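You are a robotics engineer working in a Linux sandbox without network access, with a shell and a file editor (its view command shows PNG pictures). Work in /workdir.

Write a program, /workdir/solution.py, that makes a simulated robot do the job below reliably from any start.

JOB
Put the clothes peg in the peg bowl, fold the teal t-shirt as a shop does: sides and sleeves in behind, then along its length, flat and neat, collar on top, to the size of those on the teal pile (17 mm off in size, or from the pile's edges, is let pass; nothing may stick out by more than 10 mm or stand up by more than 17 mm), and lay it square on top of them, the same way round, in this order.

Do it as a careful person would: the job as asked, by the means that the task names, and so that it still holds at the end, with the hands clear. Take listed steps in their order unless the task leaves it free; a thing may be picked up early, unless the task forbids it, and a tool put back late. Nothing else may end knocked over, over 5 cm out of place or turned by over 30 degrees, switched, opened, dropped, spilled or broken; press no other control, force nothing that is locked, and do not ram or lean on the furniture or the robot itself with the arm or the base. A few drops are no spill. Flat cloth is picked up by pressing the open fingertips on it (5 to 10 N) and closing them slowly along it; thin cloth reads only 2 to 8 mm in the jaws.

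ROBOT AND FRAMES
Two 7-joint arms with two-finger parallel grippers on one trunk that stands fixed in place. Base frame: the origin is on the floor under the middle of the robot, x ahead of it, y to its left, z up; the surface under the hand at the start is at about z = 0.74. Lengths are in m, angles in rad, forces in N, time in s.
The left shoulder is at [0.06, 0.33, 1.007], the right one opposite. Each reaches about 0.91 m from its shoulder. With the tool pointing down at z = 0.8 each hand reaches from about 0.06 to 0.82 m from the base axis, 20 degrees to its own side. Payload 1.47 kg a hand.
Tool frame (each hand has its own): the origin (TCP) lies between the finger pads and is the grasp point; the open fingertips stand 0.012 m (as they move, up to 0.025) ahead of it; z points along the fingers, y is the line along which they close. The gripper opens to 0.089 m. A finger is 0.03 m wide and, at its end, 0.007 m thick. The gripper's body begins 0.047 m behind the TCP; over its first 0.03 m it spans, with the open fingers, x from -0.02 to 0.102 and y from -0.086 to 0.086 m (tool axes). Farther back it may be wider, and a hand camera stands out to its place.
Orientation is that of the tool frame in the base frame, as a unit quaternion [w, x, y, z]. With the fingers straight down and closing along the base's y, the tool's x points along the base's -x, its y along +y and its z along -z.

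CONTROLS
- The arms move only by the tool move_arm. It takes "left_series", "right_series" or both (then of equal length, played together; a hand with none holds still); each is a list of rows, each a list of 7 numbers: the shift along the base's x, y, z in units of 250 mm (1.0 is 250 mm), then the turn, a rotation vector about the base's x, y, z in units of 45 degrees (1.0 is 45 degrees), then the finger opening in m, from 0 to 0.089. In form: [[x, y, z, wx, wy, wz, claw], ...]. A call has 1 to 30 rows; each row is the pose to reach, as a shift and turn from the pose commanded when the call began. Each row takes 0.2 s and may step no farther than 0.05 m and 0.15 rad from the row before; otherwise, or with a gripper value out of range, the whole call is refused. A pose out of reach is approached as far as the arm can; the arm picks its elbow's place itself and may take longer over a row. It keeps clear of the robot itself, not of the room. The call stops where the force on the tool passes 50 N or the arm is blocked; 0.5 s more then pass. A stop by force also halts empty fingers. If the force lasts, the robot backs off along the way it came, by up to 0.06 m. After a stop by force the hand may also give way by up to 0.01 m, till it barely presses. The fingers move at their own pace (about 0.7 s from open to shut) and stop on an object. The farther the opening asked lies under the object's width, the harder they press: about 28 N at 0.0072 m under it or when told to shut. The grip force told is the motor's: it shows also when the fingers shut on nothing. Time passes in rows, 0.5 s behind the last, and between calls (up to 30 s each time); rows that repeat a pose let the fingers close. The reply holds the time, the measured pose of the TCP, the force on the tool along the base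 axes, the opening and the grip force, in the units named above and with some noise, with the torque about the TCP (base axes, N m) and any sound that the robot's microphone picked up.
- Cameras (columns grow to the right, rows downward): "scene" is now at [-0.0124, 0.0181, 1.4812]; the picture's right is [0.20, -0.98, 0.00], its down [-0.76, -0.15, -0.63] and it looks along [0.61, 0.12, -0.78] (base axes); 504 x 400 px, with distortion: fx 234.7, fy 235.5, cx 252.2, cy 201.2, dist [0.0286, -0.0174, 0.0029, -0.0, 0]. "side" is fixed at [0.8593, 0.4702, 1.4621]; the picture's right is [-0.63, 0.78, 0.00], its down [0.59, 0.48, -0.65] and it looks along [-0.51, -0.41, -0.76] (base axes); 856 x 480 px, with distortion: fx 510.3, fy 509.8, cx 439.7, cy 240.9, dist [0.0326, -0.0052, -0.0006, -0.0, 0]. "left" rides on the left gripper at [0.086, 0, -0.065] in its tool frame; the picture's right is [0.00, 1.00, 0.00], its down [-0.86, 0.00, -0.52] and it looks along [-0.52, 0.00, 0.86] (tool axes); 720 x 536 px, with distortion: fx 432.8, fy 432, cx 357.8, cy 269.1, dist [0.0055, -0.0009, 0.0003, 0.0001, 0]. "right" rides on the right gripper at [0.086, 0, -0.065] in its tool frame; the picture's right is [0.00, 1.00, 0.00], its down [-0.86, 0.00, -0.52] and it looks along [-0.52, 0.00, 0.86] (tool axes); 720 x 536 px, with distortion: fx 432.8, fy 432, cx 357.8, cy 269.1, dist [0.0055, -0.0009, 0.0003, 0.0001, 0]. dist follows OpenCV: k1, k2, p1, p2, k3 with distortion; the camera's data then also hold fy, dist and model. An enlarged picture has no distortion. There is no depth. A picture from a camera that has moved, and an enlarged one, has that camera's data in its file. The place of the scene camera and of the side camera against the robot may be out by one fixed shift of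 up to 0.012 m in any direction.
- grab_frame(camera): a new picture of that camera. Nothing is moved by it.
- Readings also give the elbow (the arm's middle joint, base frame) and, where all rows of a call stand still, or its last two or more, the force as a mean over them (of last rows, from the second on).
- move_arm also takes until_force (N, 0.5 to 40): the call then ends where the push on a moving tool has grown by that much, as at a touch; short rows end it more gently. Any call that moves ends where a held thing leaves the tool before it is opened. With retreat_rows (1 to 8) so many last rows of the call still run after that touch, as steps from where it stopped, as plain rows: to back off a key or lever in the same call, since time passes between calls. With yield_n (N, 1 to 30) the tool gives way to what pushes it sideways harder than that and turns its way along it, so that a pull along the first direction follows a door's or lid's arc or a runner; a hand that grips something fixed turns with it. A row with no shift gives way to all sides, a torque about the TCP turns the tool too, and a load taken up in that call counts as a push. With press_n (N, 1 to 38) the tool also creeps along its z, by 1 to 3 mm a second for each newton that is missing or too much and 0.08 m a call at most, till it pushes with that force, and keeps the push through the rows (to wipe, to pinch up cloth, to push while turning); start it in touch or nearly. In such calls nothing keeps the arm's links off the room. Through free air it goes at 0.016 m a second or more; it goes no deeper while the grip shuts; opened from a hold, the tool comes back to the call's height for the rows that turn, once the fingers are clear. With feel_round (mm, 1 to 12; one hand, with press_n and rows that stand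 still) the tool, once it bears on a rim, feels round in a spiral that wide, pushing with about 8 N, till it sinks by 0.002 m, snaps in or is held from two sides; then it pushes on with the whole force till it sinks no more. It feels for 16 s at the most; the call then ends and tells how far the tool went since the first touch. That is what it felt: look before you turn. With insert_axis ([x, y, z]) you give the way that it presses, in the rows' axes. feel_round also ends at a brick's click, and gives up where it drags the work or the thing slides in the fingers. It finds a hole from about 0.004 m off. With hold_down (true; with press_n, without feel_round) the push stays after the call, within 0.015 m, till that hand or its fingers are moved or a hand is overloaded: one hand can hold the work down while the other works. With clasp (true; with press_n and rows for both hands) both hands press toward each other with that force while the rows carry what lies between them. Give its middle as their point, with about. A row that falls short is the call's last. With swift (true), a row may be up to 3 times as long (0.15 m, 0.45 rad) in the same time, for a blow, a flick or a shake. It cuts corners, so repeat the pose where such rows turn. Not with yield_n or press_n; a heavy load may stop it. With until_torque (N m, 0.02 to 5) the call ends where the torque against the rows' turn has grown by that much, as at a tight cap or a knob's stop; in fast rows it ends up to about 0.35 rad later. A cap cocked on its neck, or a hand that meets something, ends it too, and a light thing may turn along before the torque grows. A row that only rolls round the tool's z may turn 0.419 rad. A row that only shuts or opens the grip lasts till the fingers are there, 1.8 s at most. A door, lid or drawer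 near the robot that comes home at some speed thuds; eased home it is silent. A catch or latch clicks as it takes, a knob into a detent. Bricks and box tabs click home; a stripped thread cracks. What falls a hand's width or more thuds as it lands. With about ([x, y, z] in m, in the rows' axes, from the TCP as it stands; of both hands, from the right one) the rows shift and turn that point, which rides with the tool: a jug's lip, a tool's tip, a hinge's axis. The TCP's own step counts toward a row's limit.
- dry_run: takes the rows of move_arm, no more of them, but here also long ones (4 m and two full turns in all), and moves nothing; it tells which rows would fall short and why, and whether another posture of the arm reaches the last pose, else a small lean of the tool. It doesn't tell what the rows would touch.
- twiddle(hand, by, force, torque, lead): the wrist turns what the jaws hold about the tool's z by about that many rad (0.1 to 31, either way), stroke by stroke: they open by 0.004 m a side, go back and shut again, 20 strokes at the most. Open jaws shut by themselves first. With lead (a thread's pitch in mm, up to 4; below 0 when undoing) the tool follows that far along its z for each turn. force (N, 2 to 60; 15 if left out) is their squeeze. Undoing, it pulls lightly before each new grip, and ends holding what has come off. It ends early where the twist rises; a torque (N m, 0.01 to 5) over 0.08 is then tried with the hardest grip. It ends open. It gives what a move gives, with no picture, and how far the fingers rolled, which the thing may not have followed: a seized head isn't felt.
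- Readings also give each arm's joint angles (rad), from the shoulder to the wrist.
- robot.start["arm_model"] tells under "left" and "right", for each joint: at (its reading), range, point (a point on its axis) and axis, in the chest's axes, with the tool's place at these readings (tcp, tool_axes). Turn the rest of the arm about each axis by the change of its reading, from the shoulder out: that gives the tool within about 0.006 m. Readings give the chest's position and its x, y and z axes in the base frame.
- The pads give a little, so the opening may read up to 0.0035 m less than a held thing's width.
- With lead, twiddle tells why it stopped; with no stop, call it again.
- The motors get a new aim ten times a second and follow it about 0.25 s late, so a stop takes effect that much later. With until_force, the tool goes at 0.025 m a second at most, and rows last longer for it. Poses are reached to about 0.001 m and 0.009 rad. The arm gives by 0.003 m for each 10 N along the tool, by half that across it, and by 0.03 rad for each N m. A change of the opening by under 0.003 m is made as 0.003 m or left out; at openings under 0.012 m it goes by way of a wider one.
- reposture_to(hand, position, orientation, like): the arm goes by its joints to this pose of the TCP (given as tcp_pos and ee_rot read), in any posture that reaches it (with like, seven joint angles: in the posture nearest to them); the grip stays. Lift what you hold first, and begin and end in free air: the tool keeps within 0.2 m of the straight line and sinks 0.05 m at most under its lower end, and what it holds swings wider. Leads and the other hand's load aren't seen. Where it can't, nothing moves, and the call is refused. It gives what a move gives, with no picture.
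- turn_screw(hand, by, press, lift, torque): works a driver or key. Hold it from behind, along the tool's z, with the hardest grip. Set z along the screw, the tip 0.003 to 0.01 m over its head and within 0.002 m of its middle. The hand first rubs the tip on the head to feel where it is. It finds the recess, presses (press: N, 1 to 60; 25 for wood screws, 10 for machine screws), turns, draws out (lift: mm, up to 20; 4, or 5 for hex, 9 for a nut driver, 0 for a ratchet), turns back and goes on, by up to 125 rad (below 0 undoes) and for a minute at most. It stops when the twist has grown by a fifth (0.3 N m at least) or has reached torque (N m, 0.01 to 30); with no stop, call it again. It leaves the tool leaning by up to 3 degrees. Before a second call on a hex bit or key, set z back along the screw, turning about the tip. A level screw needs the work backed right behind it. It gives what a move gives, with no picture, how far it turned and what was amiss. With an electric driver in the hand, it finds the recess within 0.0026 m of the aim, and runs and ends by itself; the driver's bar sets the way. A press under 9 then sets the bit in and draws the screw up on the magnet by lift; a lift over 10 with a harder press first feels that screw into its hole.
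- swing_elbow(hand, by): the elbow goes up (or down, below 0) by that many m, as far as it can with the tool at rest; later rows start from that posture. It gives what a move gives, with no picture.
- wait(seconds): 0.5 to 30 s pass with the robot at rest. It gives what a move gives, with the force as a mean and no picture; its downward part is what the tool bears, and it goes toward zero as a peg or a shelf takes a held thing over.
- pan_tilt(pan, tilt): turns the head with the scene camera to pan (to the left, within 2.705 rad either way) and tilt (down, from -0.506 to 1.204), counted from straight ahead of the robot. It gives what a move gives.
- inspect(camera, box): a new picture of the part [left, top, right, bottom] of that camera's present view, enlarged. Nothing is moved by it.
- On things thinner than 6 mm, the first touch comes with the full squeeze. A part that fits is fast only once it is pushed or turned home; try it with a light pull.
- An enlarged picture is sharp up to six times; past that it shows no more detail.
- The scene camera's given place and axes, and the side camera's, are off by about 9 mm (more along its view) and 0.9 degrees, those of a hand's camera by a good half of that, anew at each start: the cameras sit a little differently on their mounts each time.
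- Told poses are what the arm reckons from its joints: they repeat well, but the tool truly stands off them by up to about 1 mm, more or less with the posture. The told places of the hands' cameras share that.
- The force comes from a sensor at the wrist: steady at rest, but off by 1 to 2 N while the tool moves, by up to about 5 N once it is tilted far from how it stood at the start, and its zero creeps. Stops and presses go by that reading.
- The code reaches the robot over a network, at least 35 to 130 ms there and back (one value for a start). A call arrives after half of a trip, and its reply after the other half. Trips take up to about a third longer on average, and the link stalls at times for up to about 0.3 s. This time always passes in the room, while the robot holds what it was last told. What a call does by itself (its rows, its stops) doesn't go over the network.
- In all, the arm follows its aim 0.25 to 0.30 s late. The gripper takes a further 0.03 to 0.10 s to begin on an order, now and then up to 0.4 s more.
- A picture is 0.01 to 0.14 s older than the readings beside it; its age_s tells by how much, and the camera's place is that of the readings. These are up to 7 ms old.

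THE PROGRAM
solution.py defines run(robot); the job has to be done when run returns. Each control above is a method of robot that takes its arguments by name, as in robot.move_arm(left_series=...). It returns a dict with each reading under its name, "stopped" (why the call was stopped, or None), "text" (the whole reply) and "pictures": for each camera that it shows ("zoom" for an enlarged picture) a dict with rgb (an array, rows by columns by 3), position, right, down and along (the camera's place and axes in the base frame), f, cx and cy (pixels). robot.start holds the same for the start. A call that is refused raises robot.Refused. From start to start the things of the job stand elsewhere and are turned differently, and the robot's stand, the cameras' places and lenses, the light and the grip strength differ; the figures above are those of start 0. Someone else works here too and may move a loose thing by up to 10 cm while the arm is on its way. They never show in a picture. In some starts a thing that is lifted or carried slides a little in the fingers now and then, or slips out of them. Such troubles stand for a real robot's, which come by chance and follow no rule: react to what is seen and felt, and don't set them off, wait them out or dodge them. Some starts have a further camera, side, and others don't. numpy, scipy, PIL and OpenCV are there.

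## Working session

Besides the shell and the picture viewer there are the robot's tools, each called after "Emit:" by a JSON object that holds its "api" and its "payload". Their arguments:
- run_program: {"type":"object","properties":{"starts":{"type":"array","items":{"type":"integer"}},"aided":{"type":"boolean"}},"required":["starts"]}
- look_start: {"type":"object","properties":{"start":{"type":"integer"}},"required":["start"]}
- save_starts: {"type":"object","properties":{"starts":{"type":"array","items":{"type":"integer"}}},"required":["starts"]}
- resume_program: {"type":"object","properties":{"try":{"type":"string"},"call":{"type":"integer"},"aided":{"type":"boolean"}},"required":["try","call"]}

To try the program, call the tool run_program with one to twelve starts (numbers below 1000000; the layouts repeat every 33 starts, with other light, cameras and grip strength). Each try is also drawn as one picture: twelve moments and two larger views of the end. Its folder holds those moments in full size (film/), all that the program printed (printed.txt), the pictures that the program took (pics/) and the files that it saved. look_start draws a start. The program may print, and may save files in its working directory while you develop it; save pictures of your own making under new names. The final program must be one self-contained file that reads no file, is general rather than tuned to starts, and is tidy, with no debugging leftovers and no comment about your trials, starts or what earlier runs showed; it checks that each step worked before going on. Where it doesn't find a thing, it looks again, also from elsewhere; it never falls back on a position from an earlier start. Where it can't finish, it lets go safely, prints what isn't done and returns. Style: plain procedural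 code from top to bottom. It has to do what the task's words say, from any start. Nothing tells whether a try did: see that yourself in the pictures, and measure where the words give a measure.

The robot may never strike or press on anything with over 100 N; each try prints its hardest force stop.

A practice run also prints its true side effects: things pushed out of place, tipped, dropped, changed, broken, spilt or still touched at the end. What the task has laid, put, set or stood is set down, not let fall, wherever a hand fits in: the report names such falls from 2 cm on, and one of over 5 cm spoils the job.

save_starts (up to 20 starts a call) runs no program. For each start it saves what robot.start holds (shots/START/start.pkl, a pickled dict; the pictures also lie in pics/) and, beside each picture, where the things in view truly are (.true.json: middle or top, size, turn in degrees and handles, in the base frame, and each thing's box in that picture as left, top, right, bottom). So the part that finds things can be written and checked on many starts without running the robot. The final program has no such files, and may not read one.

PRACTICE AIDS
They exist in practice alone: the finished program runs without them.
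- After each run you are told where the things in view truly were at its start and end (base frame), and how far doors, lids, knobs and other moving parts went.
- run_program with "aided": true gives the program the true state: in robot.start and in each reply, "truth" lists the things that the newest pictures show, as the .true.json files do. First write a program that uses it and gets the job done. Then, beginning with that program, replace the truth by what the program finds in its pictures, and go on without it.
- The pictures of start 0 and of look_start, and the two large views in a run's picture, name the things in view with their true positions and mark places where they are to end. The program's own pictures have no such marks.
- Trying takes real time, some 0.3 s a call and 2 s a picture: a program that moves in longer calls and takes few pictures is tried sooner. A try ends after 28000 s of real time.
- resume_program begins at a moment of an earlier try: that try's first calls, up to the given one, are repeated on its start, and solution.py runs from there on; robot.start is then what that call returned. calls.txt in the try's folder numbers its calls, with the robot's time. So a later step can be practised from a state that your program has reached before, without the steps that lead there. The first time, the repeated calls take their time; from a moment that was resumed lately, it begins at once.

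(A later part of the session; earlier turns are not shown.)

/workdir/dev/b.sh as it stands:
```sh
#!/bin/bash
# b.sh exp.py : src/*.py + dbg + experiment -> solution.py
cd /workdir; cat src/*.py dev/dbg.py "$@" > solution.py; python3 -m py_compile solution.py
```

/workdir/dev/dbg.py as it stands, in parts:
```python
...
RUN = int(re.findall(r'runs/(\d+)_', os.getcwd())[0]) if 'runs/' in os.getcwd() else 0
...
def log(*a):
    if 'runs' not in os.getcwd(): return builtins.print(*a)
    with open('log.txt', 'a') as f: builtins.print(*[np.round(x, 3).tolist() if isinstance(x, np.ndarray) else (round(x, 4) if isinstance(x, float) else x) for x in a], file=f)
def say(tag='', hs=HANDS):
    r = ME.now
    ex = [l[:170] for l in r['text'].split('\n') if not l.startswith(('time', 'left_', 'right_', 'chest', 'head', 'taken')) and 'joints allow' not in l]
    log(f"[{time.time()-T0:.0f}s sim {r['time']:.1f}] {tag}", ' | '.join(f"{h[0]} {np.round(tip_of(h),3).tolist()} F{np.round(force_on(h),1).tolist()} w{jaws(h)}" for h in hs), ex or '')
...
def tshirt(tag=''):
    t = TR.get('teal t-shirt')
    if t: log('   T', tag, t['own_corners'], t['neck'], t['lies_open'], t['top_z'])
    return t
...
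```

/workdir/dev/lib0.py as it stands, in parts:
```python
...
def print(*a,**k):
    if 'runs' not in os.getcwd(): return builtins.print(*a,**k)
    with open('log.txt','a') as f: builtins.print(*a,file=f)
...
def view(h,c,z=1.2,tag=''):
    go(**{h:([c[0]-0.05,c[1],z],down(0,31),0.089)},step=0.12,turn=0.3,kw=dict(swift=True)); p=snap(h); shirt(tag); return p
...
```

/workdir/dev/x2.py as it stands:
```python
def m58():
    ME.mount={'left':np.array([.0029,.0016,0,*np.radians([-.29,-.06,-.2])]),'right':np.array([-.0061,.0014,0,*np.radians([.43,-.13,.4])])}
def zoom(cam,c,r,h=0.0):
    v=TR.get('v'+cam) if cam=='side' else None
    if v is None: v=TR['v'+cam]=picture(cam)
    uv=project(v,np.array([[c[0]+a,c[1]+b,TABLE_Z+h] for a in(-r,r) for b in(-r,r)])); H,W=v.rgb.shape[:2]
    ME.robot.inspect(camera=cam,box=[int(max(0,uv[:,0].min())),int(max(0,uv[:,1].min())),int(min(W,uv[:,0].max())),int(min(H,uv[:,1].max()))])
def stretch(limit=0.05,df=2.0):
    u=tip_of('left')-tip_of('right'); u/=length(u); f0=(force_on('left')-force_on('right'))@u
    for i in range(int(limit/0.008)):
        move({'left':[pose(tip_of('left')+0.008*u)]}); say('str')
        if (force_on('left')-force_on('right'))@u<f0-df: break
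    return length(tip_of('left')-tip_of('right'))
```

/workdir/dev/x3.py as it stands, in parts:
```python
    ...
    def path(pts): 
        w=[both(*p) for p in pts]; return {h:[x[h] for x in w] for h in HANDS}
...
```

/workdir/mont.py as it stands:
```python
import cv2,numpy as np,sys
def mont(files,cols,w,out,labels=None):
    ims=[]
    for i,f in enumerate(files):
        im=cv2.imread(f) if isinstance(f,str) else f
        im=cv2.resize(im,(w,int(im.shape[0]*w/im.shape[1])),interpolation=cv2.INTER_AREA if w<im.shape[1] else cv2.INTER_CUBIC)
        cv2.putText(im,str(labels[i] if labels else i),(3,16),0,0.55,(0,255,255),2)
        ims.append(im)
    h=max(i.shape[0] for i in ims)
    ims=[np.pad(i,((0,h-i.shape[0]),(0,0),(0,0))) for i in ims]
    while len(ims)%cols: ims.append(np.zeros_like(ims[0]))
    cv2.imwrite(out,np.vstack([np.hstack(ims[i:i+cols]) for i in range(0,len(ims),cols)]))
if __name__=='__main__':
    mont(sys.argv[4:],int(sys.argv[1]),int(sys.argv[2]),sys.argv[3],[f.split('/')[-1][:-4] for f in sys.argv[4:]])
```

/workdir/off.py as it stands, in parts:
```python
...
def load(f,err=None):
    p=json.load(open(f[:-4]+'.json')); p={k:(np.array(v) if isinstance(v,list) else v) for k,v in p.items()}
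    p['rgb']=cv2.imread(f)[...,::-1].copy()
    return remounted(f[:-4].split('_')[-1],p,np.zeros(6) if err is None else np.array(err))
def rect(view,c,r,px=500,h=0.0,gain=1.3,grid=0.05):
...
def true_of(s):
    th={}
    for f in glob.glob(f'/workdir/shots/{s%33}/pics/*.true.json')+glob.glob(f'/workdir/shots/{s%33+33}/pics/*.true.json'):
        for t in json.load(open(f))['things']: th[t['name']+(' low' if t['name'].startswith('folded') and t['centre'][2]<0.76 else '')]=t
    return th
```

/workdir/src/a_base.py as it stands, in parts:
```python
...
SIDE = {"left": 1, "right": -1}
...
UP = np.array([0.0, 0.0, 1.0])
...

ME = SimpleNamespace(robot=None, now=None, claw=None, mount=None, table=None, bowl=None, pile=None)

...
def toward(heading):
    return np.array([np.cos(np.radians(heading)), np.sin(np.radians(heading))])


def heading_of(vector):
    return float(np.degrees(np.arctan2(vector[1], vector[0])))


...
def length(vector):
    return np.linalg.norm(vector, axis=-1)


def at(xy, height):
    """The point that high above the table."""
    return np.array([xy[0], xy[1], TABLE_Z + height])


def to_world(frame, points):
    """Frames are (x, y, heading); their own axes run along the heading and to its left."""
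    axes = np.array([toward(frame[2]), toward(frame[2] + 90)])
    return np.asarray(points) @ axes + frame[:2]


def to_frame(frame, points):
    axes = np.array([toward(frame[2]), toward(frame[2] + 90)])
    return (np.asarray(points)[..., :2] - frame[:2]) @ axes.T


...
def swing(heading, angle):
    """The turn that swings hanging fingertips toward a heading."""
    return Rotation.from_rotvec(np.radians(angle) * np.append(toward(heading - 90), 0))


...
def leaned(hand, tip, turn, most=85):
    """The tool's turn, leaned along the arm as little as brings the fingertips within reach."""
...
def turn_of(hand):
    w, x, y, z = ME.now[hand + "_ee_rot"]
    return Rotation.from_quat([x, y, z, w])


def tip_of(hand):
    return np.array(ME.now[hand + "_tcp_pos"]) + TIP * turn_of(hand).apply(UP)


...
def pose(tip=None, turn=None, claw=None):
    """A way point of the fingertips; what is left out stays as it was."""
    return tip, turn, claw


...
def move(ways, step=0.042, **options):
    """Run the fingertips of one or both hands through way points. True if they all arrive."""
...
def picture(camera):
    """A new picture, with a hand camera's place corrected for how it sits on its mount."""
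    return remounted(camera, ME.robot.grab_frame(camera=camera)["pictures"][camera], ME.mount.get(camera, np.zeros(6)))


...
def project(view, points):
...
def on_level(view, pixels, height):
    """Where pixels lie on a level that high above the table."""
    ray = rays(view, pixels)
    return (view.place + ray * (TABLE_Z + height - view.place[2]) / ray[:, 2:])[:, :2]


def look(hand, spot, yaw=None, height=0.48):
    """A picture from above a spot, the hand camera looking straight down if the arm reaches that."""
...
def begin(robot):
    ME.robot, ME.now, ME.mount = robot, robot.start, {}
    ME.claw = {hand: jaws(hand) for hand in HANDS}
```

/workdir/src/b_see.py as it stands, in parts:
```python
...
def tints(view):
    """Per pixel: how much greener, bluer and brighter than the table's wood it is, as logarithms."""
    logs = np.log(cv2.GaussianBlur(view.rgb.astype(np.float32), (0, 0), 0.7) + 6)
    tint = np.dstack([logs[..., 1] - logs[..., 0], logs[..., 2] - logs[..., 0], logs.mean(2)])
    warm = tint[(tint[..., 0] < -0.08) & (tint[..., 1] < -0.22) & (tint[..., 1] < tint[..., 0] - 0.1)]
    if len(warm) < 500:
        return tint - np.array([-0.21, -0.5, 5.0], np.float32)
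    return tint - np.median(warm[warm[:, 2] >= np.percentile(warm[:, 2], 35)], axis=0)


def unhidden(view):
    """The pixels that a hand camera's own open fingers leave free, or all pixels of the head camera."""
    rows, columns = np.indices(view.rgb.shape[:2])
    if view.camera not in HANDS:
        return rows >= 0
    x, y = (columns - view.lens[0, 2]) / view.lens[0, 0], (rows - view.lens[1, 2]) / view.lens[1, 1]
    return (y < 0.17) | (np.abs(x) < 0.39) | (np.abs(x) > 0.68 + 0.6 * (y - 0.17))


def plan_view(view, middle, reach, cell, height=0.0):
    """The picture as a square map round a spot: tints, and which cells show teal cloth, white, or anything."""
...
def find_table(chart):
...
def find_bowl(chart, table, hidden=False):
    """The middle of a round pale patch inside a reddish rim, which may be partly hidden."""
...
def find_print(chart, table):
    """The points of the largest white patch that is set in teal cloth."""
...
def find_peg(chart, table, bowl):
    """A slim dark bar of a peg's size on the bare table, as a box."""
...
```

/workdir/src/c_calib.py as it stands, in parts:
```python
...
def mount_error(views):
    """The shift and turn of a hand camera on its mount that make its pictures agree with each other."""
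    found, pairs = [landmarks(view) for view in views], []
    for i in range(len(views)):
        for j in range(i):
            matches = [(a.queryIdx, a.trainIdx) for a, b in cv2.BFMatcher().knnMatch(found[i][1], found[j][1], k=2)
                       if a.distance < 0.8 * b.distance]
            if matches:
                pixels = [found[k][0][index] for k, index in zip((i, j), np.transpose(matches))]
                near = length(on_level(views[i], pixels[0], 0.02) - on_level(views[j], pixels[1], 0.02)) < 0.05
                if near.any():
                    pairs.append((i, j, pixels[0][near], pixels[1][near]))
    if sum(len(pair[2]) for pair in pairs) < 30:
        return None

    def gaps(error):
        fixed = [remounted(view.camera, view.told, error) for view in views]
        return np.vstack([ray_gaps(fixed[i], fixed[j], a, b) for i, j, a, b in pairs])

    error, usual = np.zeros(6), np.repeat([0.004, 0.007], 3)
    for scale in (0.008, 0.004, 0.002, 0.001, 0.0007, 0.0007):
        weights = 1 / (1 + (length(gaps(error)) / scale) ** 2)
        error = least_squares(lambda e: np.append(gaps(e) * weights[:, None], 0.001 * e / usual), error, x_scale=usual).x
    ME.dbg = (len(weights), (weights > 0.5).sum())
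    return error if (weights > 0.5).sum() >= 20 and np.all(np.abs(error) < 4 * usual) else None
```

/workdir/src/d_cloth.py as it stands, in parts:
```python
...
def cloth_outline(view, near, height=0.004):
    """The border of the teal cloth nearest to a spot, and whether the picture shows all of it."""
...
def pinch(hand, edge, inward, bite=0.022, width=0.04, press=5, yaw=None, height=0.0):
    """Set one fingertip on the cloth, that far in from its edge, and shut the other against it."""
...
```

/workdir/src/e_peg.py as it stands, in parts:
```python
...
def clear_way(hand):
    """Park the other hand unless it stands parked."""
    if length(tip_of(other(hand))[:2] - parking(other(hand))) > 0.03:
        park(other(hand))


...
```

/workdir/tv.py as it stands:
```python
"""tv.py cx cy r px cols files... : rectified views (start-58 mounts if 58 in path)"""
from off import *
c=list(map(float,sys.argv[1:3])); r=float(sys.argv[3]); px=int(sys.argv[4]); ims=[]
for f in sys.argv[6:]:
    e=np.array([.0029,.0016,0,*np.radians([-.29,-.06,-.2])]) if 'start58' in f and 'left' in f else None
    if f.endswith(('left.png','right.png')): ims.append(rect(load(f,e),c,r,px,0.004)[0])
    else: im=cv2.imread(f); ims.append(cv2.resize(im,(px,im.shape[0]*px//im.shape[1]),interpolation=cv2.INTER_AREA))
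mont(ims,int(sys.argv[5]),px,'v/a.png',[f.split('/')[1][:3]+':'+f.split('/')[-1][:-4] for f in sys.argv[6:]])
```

```bash
cd /workdir && for d in runs/027_*; do echo $d; cut -c1-260 $d/log.txt 2>/dev/null| grep -v '^\[' ; done; ls runs/027_start26/pics; python3 mont.py 2 640 v/a.png runs/027_start26/pics/*_scene.png
```

```text
runs/027_start13
mount {'right': [-2.17, -3.72, -0.67, -0.05, -0.35, -0.34], 'left': [1.12, -3.12, 0.53, 0.33, -0.08, -0.2]}
table [0.637, 0.146, 0.183] [0.755, 1.525] pile [0.593, -0.24, 10.861] [0.218, 0.18] err [-0.002, -0.001, -0.139]
runs/027_start14
REFUSED reposture_to it found no way there; nothing moved
mount {'right': [-3.12, 5.34, 1.31, 0.07, -0.43, -0.34], 'left': [2.93, 2.53, 0.43, 0.26, -0.01, -0.13]}
table [0.575, 0.309, 0.115] [0.732, 1.504] pile [0.533, -0.011, -27.577] [0.223, 0.183] err [-0.001, 0.002, 0.423]
runs/027_start17
mount {'right': [-0.61, -4.07, 0.21, 0.74, -0.22, -0.12], 'left': [5.59, 2.19, -1.19, 0.09, 0.56, 0.28]}
table [0.642, 0.222, -0.195] [0.758, 1.527] pile [0.623, -0.02, -13.068] [0.22, 0.181] err [-0.002, 0.002, -0.068]
runs/027_start19
mount {'right': [-2.98, 0.52, -0.12, 0.39, 0.19, 0.15], 'left': [-1.4, 2.72, -2.91, -0.27, -0.36, -0.63]}
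table [0.624, 0.344, 0.048] [0.722, 1.48] pile [0.597, -0.018, 24.478] [0.216, 0.179] err [-0.001, -0.001, 1.478]
runs/027_start20
mount {'right': [3.01, -0.32, 1.38, 0.06, -0.02, -0.04], 'left': [-1.44, -6.36, 0.16, -0.09, -0.02, 0.16]}
table [0.724, 0.259, 0.637] [0.736, 1.479] pile [0.783, -0.087, -15.547] [0.228, 0.188] err [-0.002, 0.0, 0.453]
runs/027_start21
mount {'right': [-6.8, 0.21, 1.5, 0.03, 0.68, 0.83], 'left': [-5.46, 1.12, -0.35, 0.8, 0.23, 0.19]}
table [0.628, 0.369, -0.071] [0.731, 1.508] pile [0.633, 0.017, 10.701] [0.215, 0.179] err [-0.003, -0.001, 0.701]
runs/027_start24
mount {'right': [-1.49, 5.52, 2.23, 0.18, 0.12, 0.42], 'left': [2.04, 1.59, 0.54, 0.5, -0.1, 0.32]}
table [0.675, 0.192, -0.034] [0.728, 1.488] pile [0.666, -0.14, 4.267] [0.22, 0.184] err [-0.001, 0.002, 0.267]
runs/027_start26
000_left.json
000_left.png
000_right.json
000_right.png
000_scene.json
000_scene.png
000_side.json
000_side.png
004_scene.json
004_scene.png
006_scene.json
006_scene.png
008_scene.json
008_scene.png
010_scene.json
010_scene.png
```

View /workdir/v/a.png

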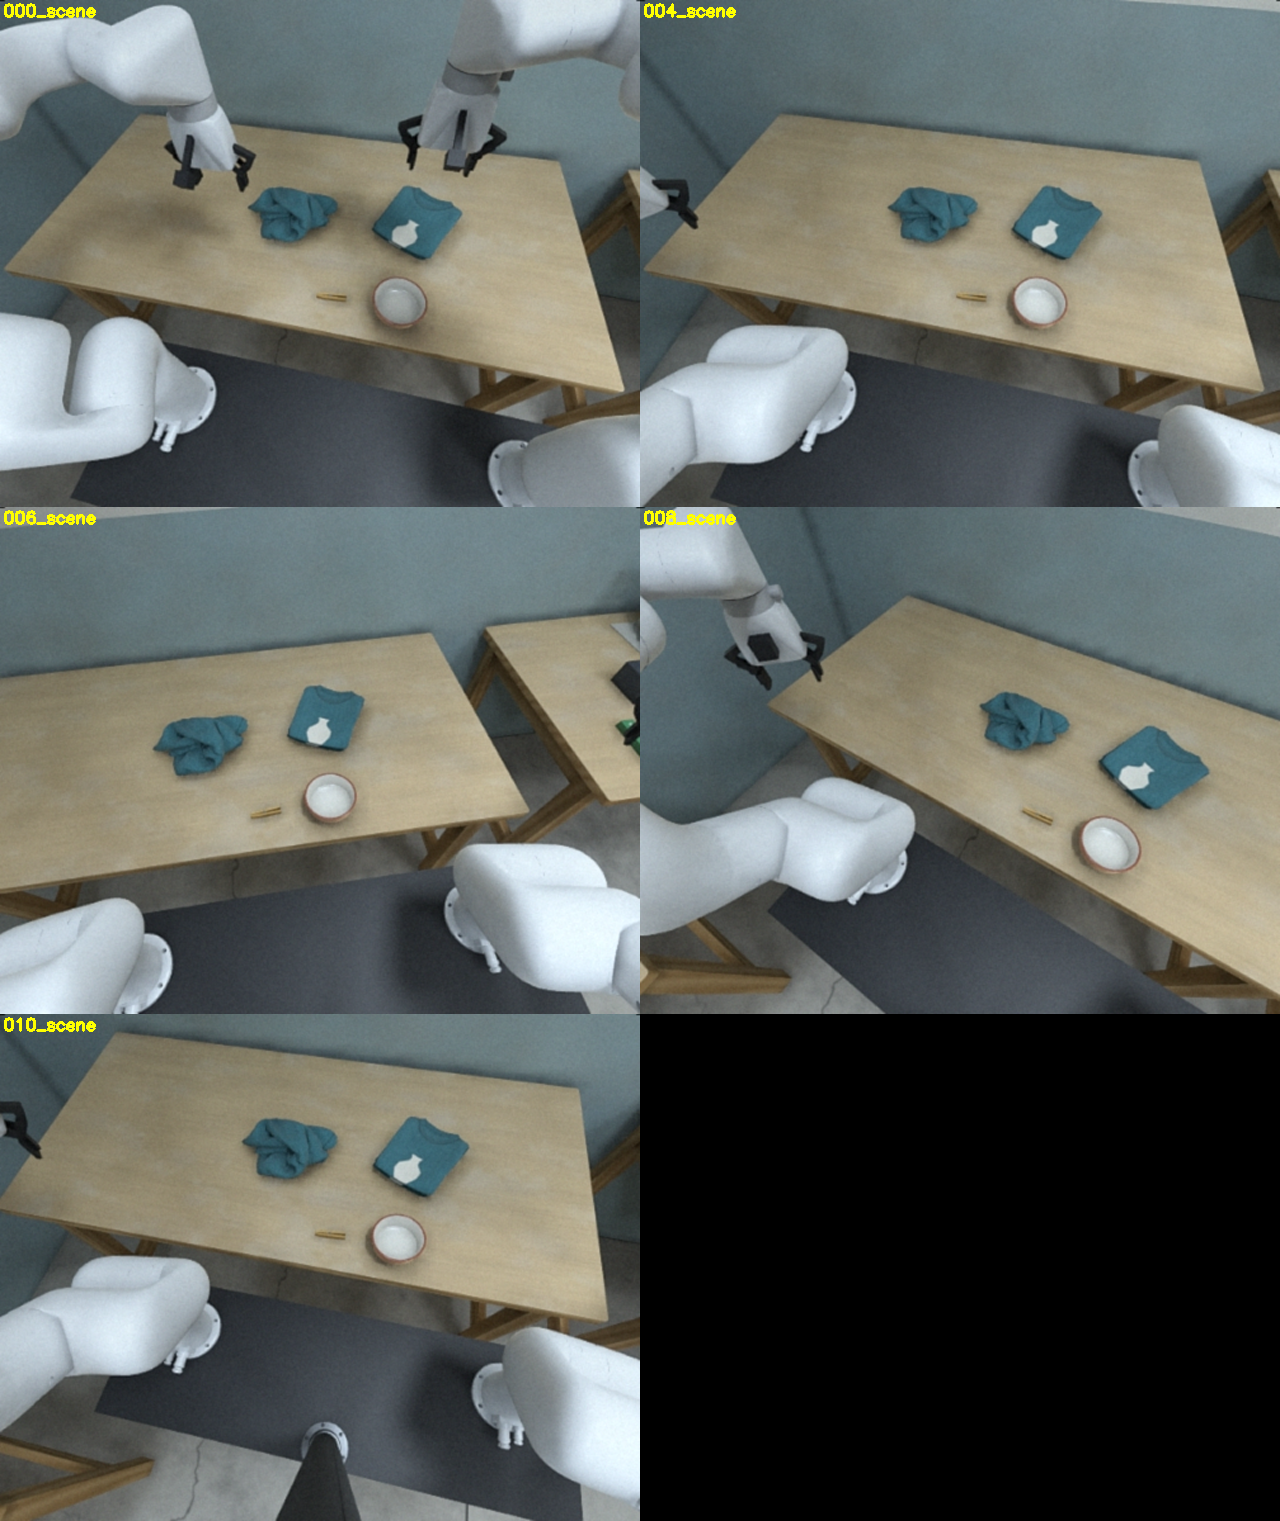

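```bash
cd /workdir && cat > t1.py <<'E'
from off import *
v=load('runs/027_start26/pics/004_scene.png')
low,high=(plan_view(v,(0.7,0.2),1.2,0.004,h) for h in (0,0.04))
T=find_table(low); print(T, find_bowl(high,T), find_print(high,T) is not None)
for p in [(0.351,-0.08),(0.351,-0.06),(0.56,-0.09),(0.66,-0.13),(0.5,0.5)]:
    i,j=np.round((np.array(p)-high.xy[0,0])/0.004).astype(int); print(p,high.green[i,j],high.blue[i,j],high.bright[i,j])
E
python3 t1.py
```

```text
namespace(frame=array([0.60208755, 0.17989553, 1.30690134]), size=array([0.71758363, 1.47280309])) None False
(0.351, -0.08) 0.17446765 0.45899057 0.99462235
(0.351, -0.06) 0.18052348 0.45855838 0.9804436
(0.56, -0.09) 0.18006164 0.4477202 0.929091
(0.66, -0.13) 0.60846984 1.0069774 0.11322094
(0.5, 0.5) 0.07373527 0.16497509 0.46842277
```

```bash
cd /workdir && cat > t1.py <<'E'
from off import *
import glob
def raw(v):
    logs = np.log(cv2.GaussianBlur(v.rgb.astype(np.float32), (0, 0), 0.7) + 6)
    return np.dstack([logs[..., 1] - logs[..., 0], logs[..., 2] - logs[..., 0], logs.mean(2)])
for f in sorted(glob.glob('runs/021_*/pics/004_scene.png')+glob.glob('runs/022_*/pics/004_scene.png')+glob.glob('runs/027_*/pics/004_scene.png')):
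    v=load(f); t=raw(v)
    P=np.array([[x,y,0.74] for x in np.arange(0.45,0.9,0.02) for y in np.arange(-0.2,0.7,0.02)]); uv=project(v,P).round().astype(int); uv=uv[(uv[:,0]>0)&(uv[:,0]<504)&(uv[:,1]>0)]
    s=t[uv[:,1],uv[:,0]]; m=np.median(s,0); ref=(t-tints(v))[0,0]
    print(f[5:16],m.round(2),ref.round(2))
E
python3 t1.py
```

```text
021_start0/ [-0.11 -0.33  5.06] [-0.11 -0.34  5.13]
021_start1/ [-0.13 -0.37  4.85] [-0.13 -0.35  4.91]
021_start10 [-0.19 -0.45  4.8 ] [-0.19 -0.46  4.87]
021_start11 [-0.11 -0.32  4.95] [-0.11 -0.31  5.05]
021_start2/ [-0.15 -0.4   4.98] [-0.16 -0.42  5.01]
021_start3/ [-0.07 -0.26  4.93] [-0.09 -0.28  4.98]
021_start4/ [-0.14 -0.35  4.99] [-0.14 -0.36  5.07]
021_start5/ [-0.12 -0.3   4.93] [-0.13 -0.31  5.  ]
021_start6/ [-0.17 -0.46  4.92] [-0.17 -0.45  4.94]
021_start7/ [-0.11 -0.34  5.01] [-0.11 -0.35  5.1 ]
021_start8/ [-0.13 -0.29  5.03] [-0.13 -0.3   5.13]
021_start9/ [-0.13 -0.36  4.99] [-0.13 -0.37  5.07]
022_start12 [-0.21 -0.46  5.04] [-0.21 -0.47  5.02]
022_start15 [-0.19 -0.49  5.  ] [-0.19 -0.48  5.03]
022_start16 [-0.15 -0.34  5.01] [-0.15 -0.35  5.08]
022_start18 [-0.18 -0.44  5.07] [-0.18 -0.45  5.09]
022_start22 [-0.17 -0.44  4.92] [-0.17 -0.43  4.99]
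022_start23 [-0.18 -0.47  4.98] [-0.18 -0.47  4.99]
022_start29 [-0.16 -0.44  5.  ] [-0.16 -0.43  5.06]
022_start58 [-0.12 -0.31  4.85] [-0.12 -0.3   4.91]
027_start13 [-0.15 -0.31  4.86] [-0.15 -0.31  4.96]
027_start14 [-0.15 -0.4   4.93] [-0.15 -0.4   4.98]
027_start17 [-0.17 -0.43  4.99] [-0.17 -0.43  5.06]
027_start19 [-0.12 -0.31  5.08] [-0.13 -0.32  5.17]
027_start20 [-0.07 -0.28  4.99] [-0.09 -0.3   4.96]
027_start21 [-0.13 -0.37  5.04] [-0.13 -0.37  5.1 ]
027_start24 [-0.17 -0.42  4.98] [-0.17 -0.42  5.04]
027_start26 [-0.05 -0.23  4.92] [-0.13 -0.41  4.43]
```

```bash
cd /workdir && python3 - <<'E'
import re
s=open('src/b_see.py').read()
old=s[s.index("    warm = tint["):s.index("def unhidden")]
new='''    pixels = np.mgrid[:tint.shape[1]:6, :tint.shape[0]:6].reshape(2, -1).T
    ahead = pixels[length(on_level(view, pixels, 0) - [0.65, 0.15]) < 0.45]
    warm = tint[ahead[:, 1], ahead[:, 0]]
    warm = warm[(warm[:, 1] < -0.08) & (warm[:, 1] < warm[:, 0] - 0.07) & (warm[:, 2] > 3.9)]
    if len(warm) > 300:
        warm = warm[warm[:, 1] < np.percentile(warm[:, 1], 30) + 0.12]
        ME.wood[view.camera] = np.median(warm[warm[:, 2] >= np.percentile(warm[:, 2], 35)], axis=0)
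    return tint - ME.wood.get(view.camera, np.float32([-0.15, -0.38, 5.0]))


'''
s=s.replace(old,new); open('src/b_see.py','w').write(s)
s=open('src/a_base.py').read()
s=s.replace("claw=None, mount=None, table=None","claw=None, mount={}, wood={}, table=None").replace("ME.robot, ME.now, ME.mount = robot, robot.start, {}","ME.robot, ME.now, ME.mount, ME.wood = robot, robot.start, {}, {}")
open('src/a_base.py','w').write(s)
s=open('src/c_calib.py').read()
s=s.replace("    ME.dbg = (len(weights), (weights > 0.5).sum())\n",""); open('src/c_calib.py','w').write(s)
E
cat > t1.py <<'E'
from off import *
import glob
for f in sorted(glob.glob('runs/021_*/pics/004_scene.png')+glob.glob('runs/022_*/pics/004_scene.png')+glob.glob('runs/027_*/pics/004_scene.png')):
    v=load(f); s=int(f.split('start')[1].split('/')[0]); t=true_of(s)
    low,high=(plan_view(v,(0.7,0.2),1.2,0.004,h) for h in (0,0.04))
    T=find_table(low); b=find_bowl(high,T); p=find_print(high,T); g=find_peg(plan_view(v,T.frame[:2],0.85,0.003,0.006),T,b)
    print(s,ME.wood['scene'].round(2),T.size.round(2),b is not None and round(length(b-t['peg bowl']['centre'][:2]),3),p is not None,g is not None and round(length(g.frame[:2]-t['clothes peg']['centre'][:2]),3),end=' | ')
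E
python3 t1.py; tail -3 runs/023_start58/calls.txt | cut -c1-150; ls runs/023_start58/pics | tail -4; python3 tv.py 0.56 0.12 0.33 700 1 $(ls runs/023_start58/pics/*_left.png | tail -1)
```

```text
0 [-0.11 -0.33  5.14] [0.72 1.49] 0.022 True 0.021 | 1 [-0.13 -0.37  4.88] [0.74 1.47] 0.016 True 0.016 | 10 [-0.19 -0.45  4.91] [0.75 1.53] 0.014 True 0.009 | 11 [-0.11 -0.3   5.06] [0.73 1.51] 0.01 True 0.014 | 2 [-0.16 -0.41  5.04] [0.75 1.55] 0.007 True 0.007 | 3 [-0.08 -0.26  5.03] [0.75 1.54] 0.011 True 0.006 | 4 [-0.14 -0.35  5.09] [0.73 1.5 ] 0.013 True 0.008 | 5 [-0.12 -0.3   5.04] [0.74 1.51] 0.019 True 0.012 | 6 [-0.17 -0.45  4.99] [0.76 1.52] 0.008 True 0.003 | 7 [-0.11 -0.34  5.14] [0.73 1.5 ] 0.01 True 0.005 | 8 [-0.13 -0.29  5.17] [0.75 1.52] 0.027 True 0.021 | 9 [-0.13 -0.35  5.11] [0.72 1.46] 0.006 True 0.004 | 12 [-0.21 -0.47  5.16] [0.76 1.54] 0.025 True 0.022 | 15 [-0.19 -0.48  5.05] [0.73 1.49] 0.015 True 0.012 | 16 [-0.15 -0.34  5.13] [0.72 1.48] 0.005 True 0.009 | 18 [-0.18 -0.45  5.14] [0.75 1.53] 0.017 True 0.012 | 22 [-0.16 -0.42  5.02] [0.71 1.48] 0.025 True 0.027 | 23 [-0.18 -0.47  5.08] [0.74 1.46] 0.009 True 0.011 | 29 [-0.16 -0.43  5.05] [0.73 1.5 ] 0.012 True 0.007 | 58 [-0.12 -0.3   4.9 ] [0.75 1.49] 0.009 True 0.004 | 13 [-0.15 -0.3   4.94] [0.75 1.52] 0.022 True 0.016 | 14 [-0.15 -0.39  5.01] [0.73 1.5 ] 0.016 True 0.014 | 17 [-0.17 -0.41  5.09] [0.76 1.53] 0.028 True 0.025 | 19 [-0.12 -0.31  5.2 ] [0.72 1.48] 0.014 True 0.015 | 20 [-0.07 -0.27  5.08] [0.73 1.48] 0.014 True 0.019 | 21 [-0.13 -0.36  5.12] [0.73 1.51] 0.004 True 0.002 | 24 [-0.17 -0.42  5.06] [0.73 1.49] 0.002 True 0.008 | 26 [-0.05 -0.22  5.03] [0.73 1.49] 0.01 True 0.007 | 77 128.3 s grab_frame
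78 128.4 s grab_frame
79 128.4 s inspect
100_side.json
100_side.png
101_zoom.json
101_zoom.png
```

View /workdir/v/a.png

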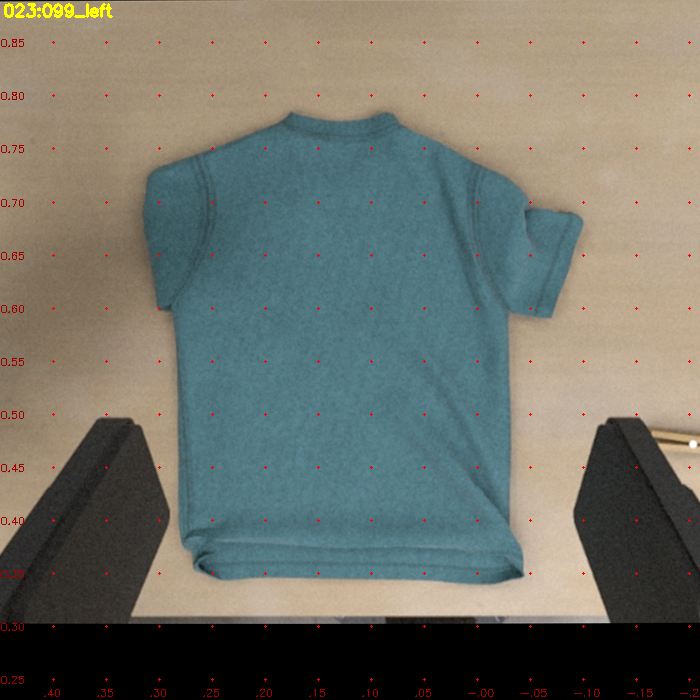

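```bash
cd /workdir && cat > dev/x5.py <<'E'
def outline_now(hand, near, yaw=None, height=0.48):
    v=look(hand,near,yaw,height); return cloth_outline(v,np.array(near))[0]
def fold_in(hand, edge, goal, inward, bite=0.02, land=0.012, tilt=35, rise=0.7):
    ok=pinch(hand,edge,inward,bite=bite); say('pinch',[hand])
    start=tip_of(hand)[:2]; turn=turn_of(hand); way=heading_of(goal-edge)
    end=goal-0.5*bite*toward(way)
    R=length(end-start)/2; pts=[]
    for a in (30,60,90,120,150,180):
        s=(1-np.cos(np.radians(a)))/2; s=0.5*s+0.5*a/180
        tip=at(start+(end-start)*s, rise*R*np.sin(np.radians(a))+land*a/180)
        pts.append(pose(tip,leaned(hand,tip,swing(way,-tilt*a/180)*turn)))
    move({hand:pts},step=0.03)
    f=np.append(toward(way),0); t=tip_of(hand)
    move({hand:[pose(t+0.004*f,claw=0.02),pose(t+0.012*f),pose(t+0.035*f+0.004*UP),pose(t+0.05*f+0.07*UP)]},step=0.02)
    return ok
def run(robot):
    begin(robot); m58(); V=RUN-28
    F=np.array([0.345,0.127,0.0]); H=0.087
    o=outline_now('left',(0.56,0.127),0)
    for h in ('right','left'):
        s=SIDE[h]; clear_way(h)
        L=to_frame(F,o); up=L[(L[:,0]>0.2)]; far=(s*up[:,1]).max(); e=up[s*up[:,1]>far-0.012].mean(0); e[1]=s*far
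        g=np.array([e[0],s*(2*H-far)+s*0.008]); log(e,g)
        fold_in(h,to_world(F,e),to_world(F,g),F[2]-90*s,land=0.012 if h=='right' else 0.02)
        o=outline_now(h,(0.56,0.127),0); L=to_frame(F,o); lo=L[(L[:,0]<0.04)&(L[:,0]>0.015)]; far=(s*lo[:,1]).max(); e=np.array([0.022,s*far])
        g=np.array([e[0]-0.004,s*(2*H-far)+s*0.008]); log(e,g)
        fold_in(h,to_world(F,e),to_world(F,g),F[2]-90*s)
        o=outline_now(h,(0.56,0.127),0); tshirt()
    zoom('side',(0.56,0.127),0.25); log(TR['teal t-shirt'])
E
dev/b.sh dev/x2.py dev/x5.py
```

```text
(no output)
```

Emit:
{"api": "resume_program", "payload": {"try": "023_start58", "call": 79, "aided": true}}

```text
start 58: the program ran to its end; ended at 197 s after 39 calls; force stops 0; side effects: none; picture: runs/028_start58/film.png
truly, at the start (base frame, m): clothes peg middle [0.476, -0.195, 0.746], turned -96.0 degrees; peg bowl middle [0.387, -0.428, 0.763], turned 103.0 degrees; teal t-shirt middle [0.549, 0.022, 0.766], its own corners (two of the hem, then the upper outer ends) [[0.564, 0.011, 0.741], [0.546, 0.075, 0.741], [0.534, 0.116, 0.745], [0.594, -0.066, 0.741]], the middle of its top edge [0.577, 0.133, 0.741], 24% lying open
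truly, at the end (base frame, m): clothes peg middle [0.476, -0.195, 0.746], turned -96.0 degrees; peg bowl middle [0.387, -0.428, 0.763], turned 103.0 degrees; teal t-shirt middle [0.58, 0.133, 0.749], its own corners (two of the hem, then the upper outer ends) [[0.359, 0.099, 0.746], [0.402, 0.241, 0.755], [0.68, 0.158, 0.773], [0.688, 0.168, 0.756]], the middle of its top edge [0.778, 0.15, 0.742], 49% lying open
```

```bash
cd /workdir && cut -c1-330 runs/028_start58/log.txt; ls runs/028_start58/pics | tail -14 | grep png; python3 tv.py 0.56 0.12 0.27 480 3 $(ls runs/028_start58/pics/1*_{left,right,zoom}.png | sort | tail -5)
```

```text
[0.323, -0.225] [0.323, 0.043]
[107s sim 138.4] pinch r [0.669, -0.08, 0.743] F[-0.4, -1.0, 3.6] w0.002 
[122s sim 143.6] !! move_arm l [0.22, 0.6, 1.01] F[0.0, 0.3, 0.1] w0.0884 | r [0.666, 0.189, 0.753] F[-0.5, -0.3, -0.5] w0.02 ['right hand out of reach, approached as far as the arm can: row 4 (row 4: the arm is stretched; short by 0.006 m and 0.0 rad)']
[0.022, -0.105] [0.018, -0.077]
[135s sim 152.8] pinch r [0.367, 0.04, 0.743] F[-0.1, -1.1, 4.6] w0.0029 
   T  [[0.36, 0.1, 0.745], [0.373, 0.246, 0.754], [0.662, 0.287, 0.741], [0.688, 0.192, 0.756]] [0.778, 0.161, 0.742] 0.68 0.767
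[0.33, 0.201] [0.33, -0.019]
[164s sim 172.5] pinch l [0.677, 0.312, 0.745] F[0.0, 2.2, 5.3] w0.0036 
[187s sim 177.7] !! move_arm l [0.672, 0.075, 0.793] F[-1.2, 0.3, 0.0] w0.0203 | r [0.221, -0.6, 1.011] F[-0.3, 0.0, -0.1] w0.0887 ['left hand out of reach, approached as far as the arm can: row 7 (row 7: the arm is stretched; short by 0.017 m and 0.0 rad)']
[0.022, 0.131] [0.018, 0.051]
[198s sim 188.3] pinch l [0.367, 0.24, 0.743] F[-0.3, 0.1, 0.1] w0.0 
   T  [[0.359, 0.099, 0.746], [0.402, 0.241, 0.755], [0.68, 0.158, 0.773], [0.688, 0.168, 0.756]] [0.778, 0.15, 0.742] 0.49 0.773
{'name': 'teal t-shirt', 'centre': [0.58, 0.133, 0.749], 'corners': [[0.352, 0.052, 0.742], [0.744, 0.044, 0.751], [0.78, 0.203, 0.745], [0.39, 0.257, 0.754]], 'top_z': 0.773, 'own_corners': [[0.359, 0.099, 0.746], [0.402, 0.241, 0.755], [0.68, 0.158, 0.773], [0.688, 0.168, 0.756]], 'lies_open': 0.49, 'neck': [0.778, 0.15, 0.742
107_left.png
118_right.png
128_right.png
139_left.png
148_left.png
149_side.png
150_zoom.png
```

View /workdir/v/a.png

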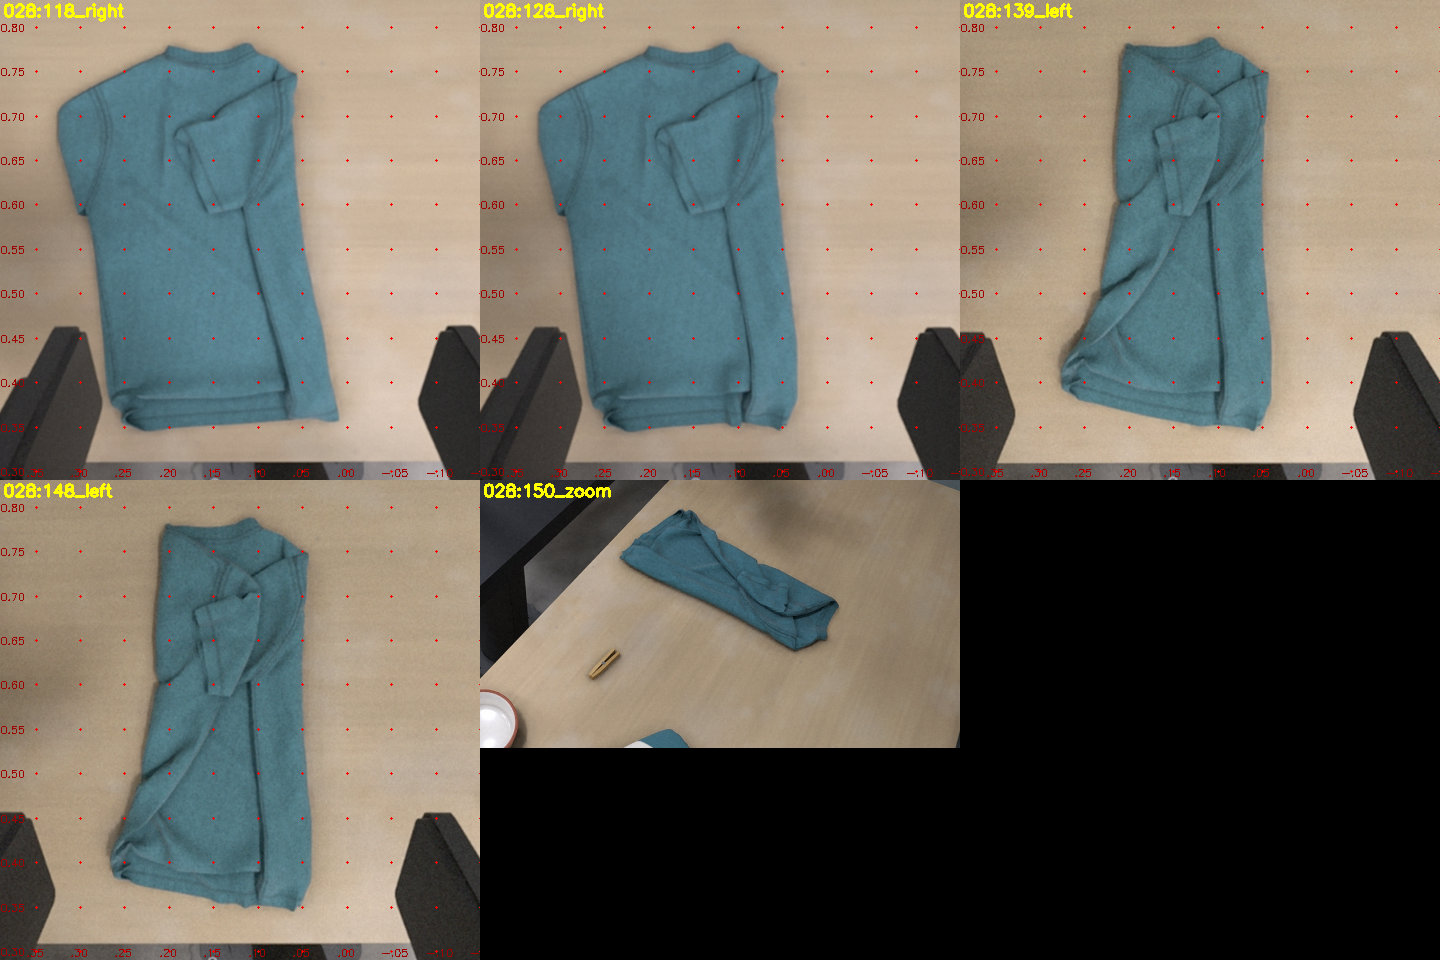

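```bash
cd /workdir && cat > tv.py <<'E'
"""tv.py cx cy r px cols files... : rectified views (mounts from mount.pkl of the run, or start 58's)"""
from off import *
c=list(map(float,sys.argv[1:3])); r=float(sys.argv[3]); px=int(sys.argv[4]); ims=[]
M58={'left':np.array([.0029,.0016,0,*np.radians([-.29,-.06,-.2])]),'right':np.array([-.0061,.0014,0,*np.radians([.43,-.13,.4])])}
for f in sys.argv[6:]:
    raw=f.startswith('+'); f=f.lstrip('+'); d='/'.join(f.split('/')[:2])
    M=pickle.load(open(d+'/lay.pkl','rb'))['mount'] if os.path.exists(d+'/lay.pkl') else M58 if 'start58' in f else {}
    if f.endswith(('left.png','right.png')) and not raw: ims.append(rect(load(f,M.get(f[:-4].split('_')[-1])),c,r,px,0.004)[0])
    else: im=cv2.imread(f); ims.append(cv2.resize(im,(px,im.shape[0]*px//im.shape[1]),interpolation=cv2.INTER_AREA))
mont(ims,int(sys.argv[5]),px,'v/a.png',[f.split('/')[1][:3]+':'+f.split('/')[-1][:-4] for f in sys.argv[6:]])
E
cat > dev/x5.py <<'E'
def outline_now(hand, near, yaw=None, height=0.48):
    v=look(hand,near,yaw,height); return cloth_outline(v,np.array(near))[0]
def snap(tag):
    t=tip_of(HH[0]); zoom('side',t[:2]-[0,0.04],0.13,t[2]-0.76); picture('scene'); tshirt(tag)
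HH=['left']
def fold_in(hand, edge, goal, inward, bite=0.02, land=0.018, tilt=35, rise=0.7):
    HH[0]=hand
    ok=pinch(hand,edge,inward,bite=bite); say('pinch',[hand]); snap('pinched')
    start=tip_of(hand)[:2]; turn=turn_of(hand); way=heading_of(goal-edge)
    end=goal-(bite+0.007)*toward(way)
    R=length(end-start)/2; pts=[]
    for a in (30,60,90,120,150,180):
        s=(1-np.cos(np.radians(a)))/2; s=0.5*s+0.5*a/180
        tip=at(start+(end-start)*s, rise*R*np.sin(np.radians(a))+land*a/180)
        pts.append(pose(tip,leaned(hand,tip,swing(way,-tilt*a/180)*turn)))
    move({hand:pts[:3]},step=0.03); snap('apex')
    move({hand:pts[3:5]},step=0.03); snap('150')
    move({hand:pts[5:]},step=0.03); snap('landed'); say('',[hand])
    t=tip_of(hand); back=-turn_of(hand).apply(UP); f=np.append(toward(way),0)
    move({hand:[pose(t+0.008*UP+0.005*f,claw=0.026),pose(t+0.008*UP+0.01*f)]}); snap('open')
    move({hand:[pose(t+0.05*back+0.02*f),pose(t+0.05*back+0.02*f+0.06*UP)]},step=0.03); snap('off')
    return ok
def run(robot):
    begin(robot); m58(); V=RUN-29
    F=np.array([0.345,0.127,0.0]); H=0.091
    o=outline_now('left',(0.56,0.127),0); tshirt()
    h='left'; s=-1
    L=to_frame(F,o); up=L[(L[:,0]>0.2)]; far=(s*up[:,1]).max(); e=up[s*up[:,1]>far-0.012].mean(0); e[1]=s*far
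    g=np.array([e[0],s*(2*H-far)]); log(e,g)
    fold_in(h,to_world(F,e),to_world(F,g),F[2]-90*s)
    o=outline_now(h,(0.56,0.127),0); tshirt()
E
dev/b.sh dev/x2.py dev/x5.py
```

```text
(no output)
```

Emit:
{"api": "resume_program", "payload": {"try": "023_start58", "call": 79, "aided": true}}

```text
start 58: the program ran to its end; ended at 148 s after 27 calls; force stops 0; side effects: none; picture: runs/029_start58/film.png
truly, at the start (base frame, m): clothes peg middle [0.476, -0.195, 0.746], turned -96.0 degrees; peg bowl middle [0.387, -0.428, 0.763], turned 103.0 degrees; teal t-shirt middle [0.549, 0.022, 0.766], its own corners (two of the hem, then the upper outer ends) [[0.564, 0.011, 0.741], [0.546, 0.075, 0.741], [0.534, 0.116, 0.745], [0.594, -0.066, 0.741]], the middle of its top edge [0.577, 0.133, 0.741], 24% lying open
truly, at the end (base frame, m): clothes peg middle [0.476, -0.195, 0.746], turned -96.0 degrees; peg bowl middle [0.387, -0.428, 0.763], turned 103.0 degrees; teal t-shirt middle [0.573, 0.143, 0.747], its own corners (two of the hem, then the upper outer ends) [[0.355, 0.03, 0.744], [0.374, 0.249, 0.754], [0.665, 0.274, 0.741], [0.663, 0.136, 0.76]], the middle of its top edge [0.776, 0.125, 0.743], 74% lying open
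```

```bash
cd /workdir && d=runs/029_start58; cut -c1-230 $d/log.txt; python3 tv.py 0.56 0.12 0.27 400 4 $(ls $d/pics/1*_zoom.png | sort | tail -6) $(ls $d/pics/1*_left.png | sort | tail -1)
```

```text
   T  [[0.356, -0.041, 0.756], [0.374, 0.249, 0.754], [0.665, 0.274, 0.741], [0.69, -0.084, 0.75]] [0.776, 0.125, 0.742] 0.92 0.769
[0.322, -0.225] [0.322, 0.043]
[11s sim 136.2] pinch l [0.669, -0.082, 0.744] F[0.4, -0.7, 3.2] w0.002 
   T pinched [[0.356, -0.041, 0.756], [0.374, 0.249, 0.754], [0.665, 0.274, 0.741], [0.695, -0.086, 0.745]] [0.776, 0.125, 0.742] 0.92 0.769
   T apex [[0.356, -0.041, 0.756], [0.374, 0.249, 0.754], [0.665, 0.274, 0.741], [0.663, 0.011, 0.822]] [0.776, 0.125, 0.742] 0.85 0.829
   T 150 [[0.354, 0.028, 0.744], [0.374, 0.249, 0.754], [0.665, 0.274, 0.741], [0.662, 0.1, 0.802]] [0.776, 0.125, 0.743] 0.76 0.803
   T landed [[0.355, 0.03, 0.744], [0.374, 0.249, 0.754], [0.665, 0.274, 0.741], [0.666, 0.133, 0.764]] [0.776, 0.125, 0.743] 0.73 0.778
[32s sim 141.6]  l [0.666, 0.142, 0.758] F[0.1, -1.4, 0.2] w0.002 
   T open [[0.355, 0.03, 0.744], [0.374, 0.249, 0.754], [0.665, 0.274, 0.741], [0.663, 0.136, 0.76]] [0.776, 0.125, 0.743] 0.74 0.775
   T off [[0.355, 0.03, 0.744], [0.374, 0.249, 0.754], [0.665, 0.274, 0.741], [0.663, 0.136, 0.76]] [0.776, 0.125, 0.743] 0.74 0.775
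   T  [[0.355, 0.03, 0.744], [0.374, 0.249, 0.754], [0.665, 0.274, 0.741], [0.663, 0.136, 0.76]] [0.776, 0.125, 0.743] 0.74 0.775
```

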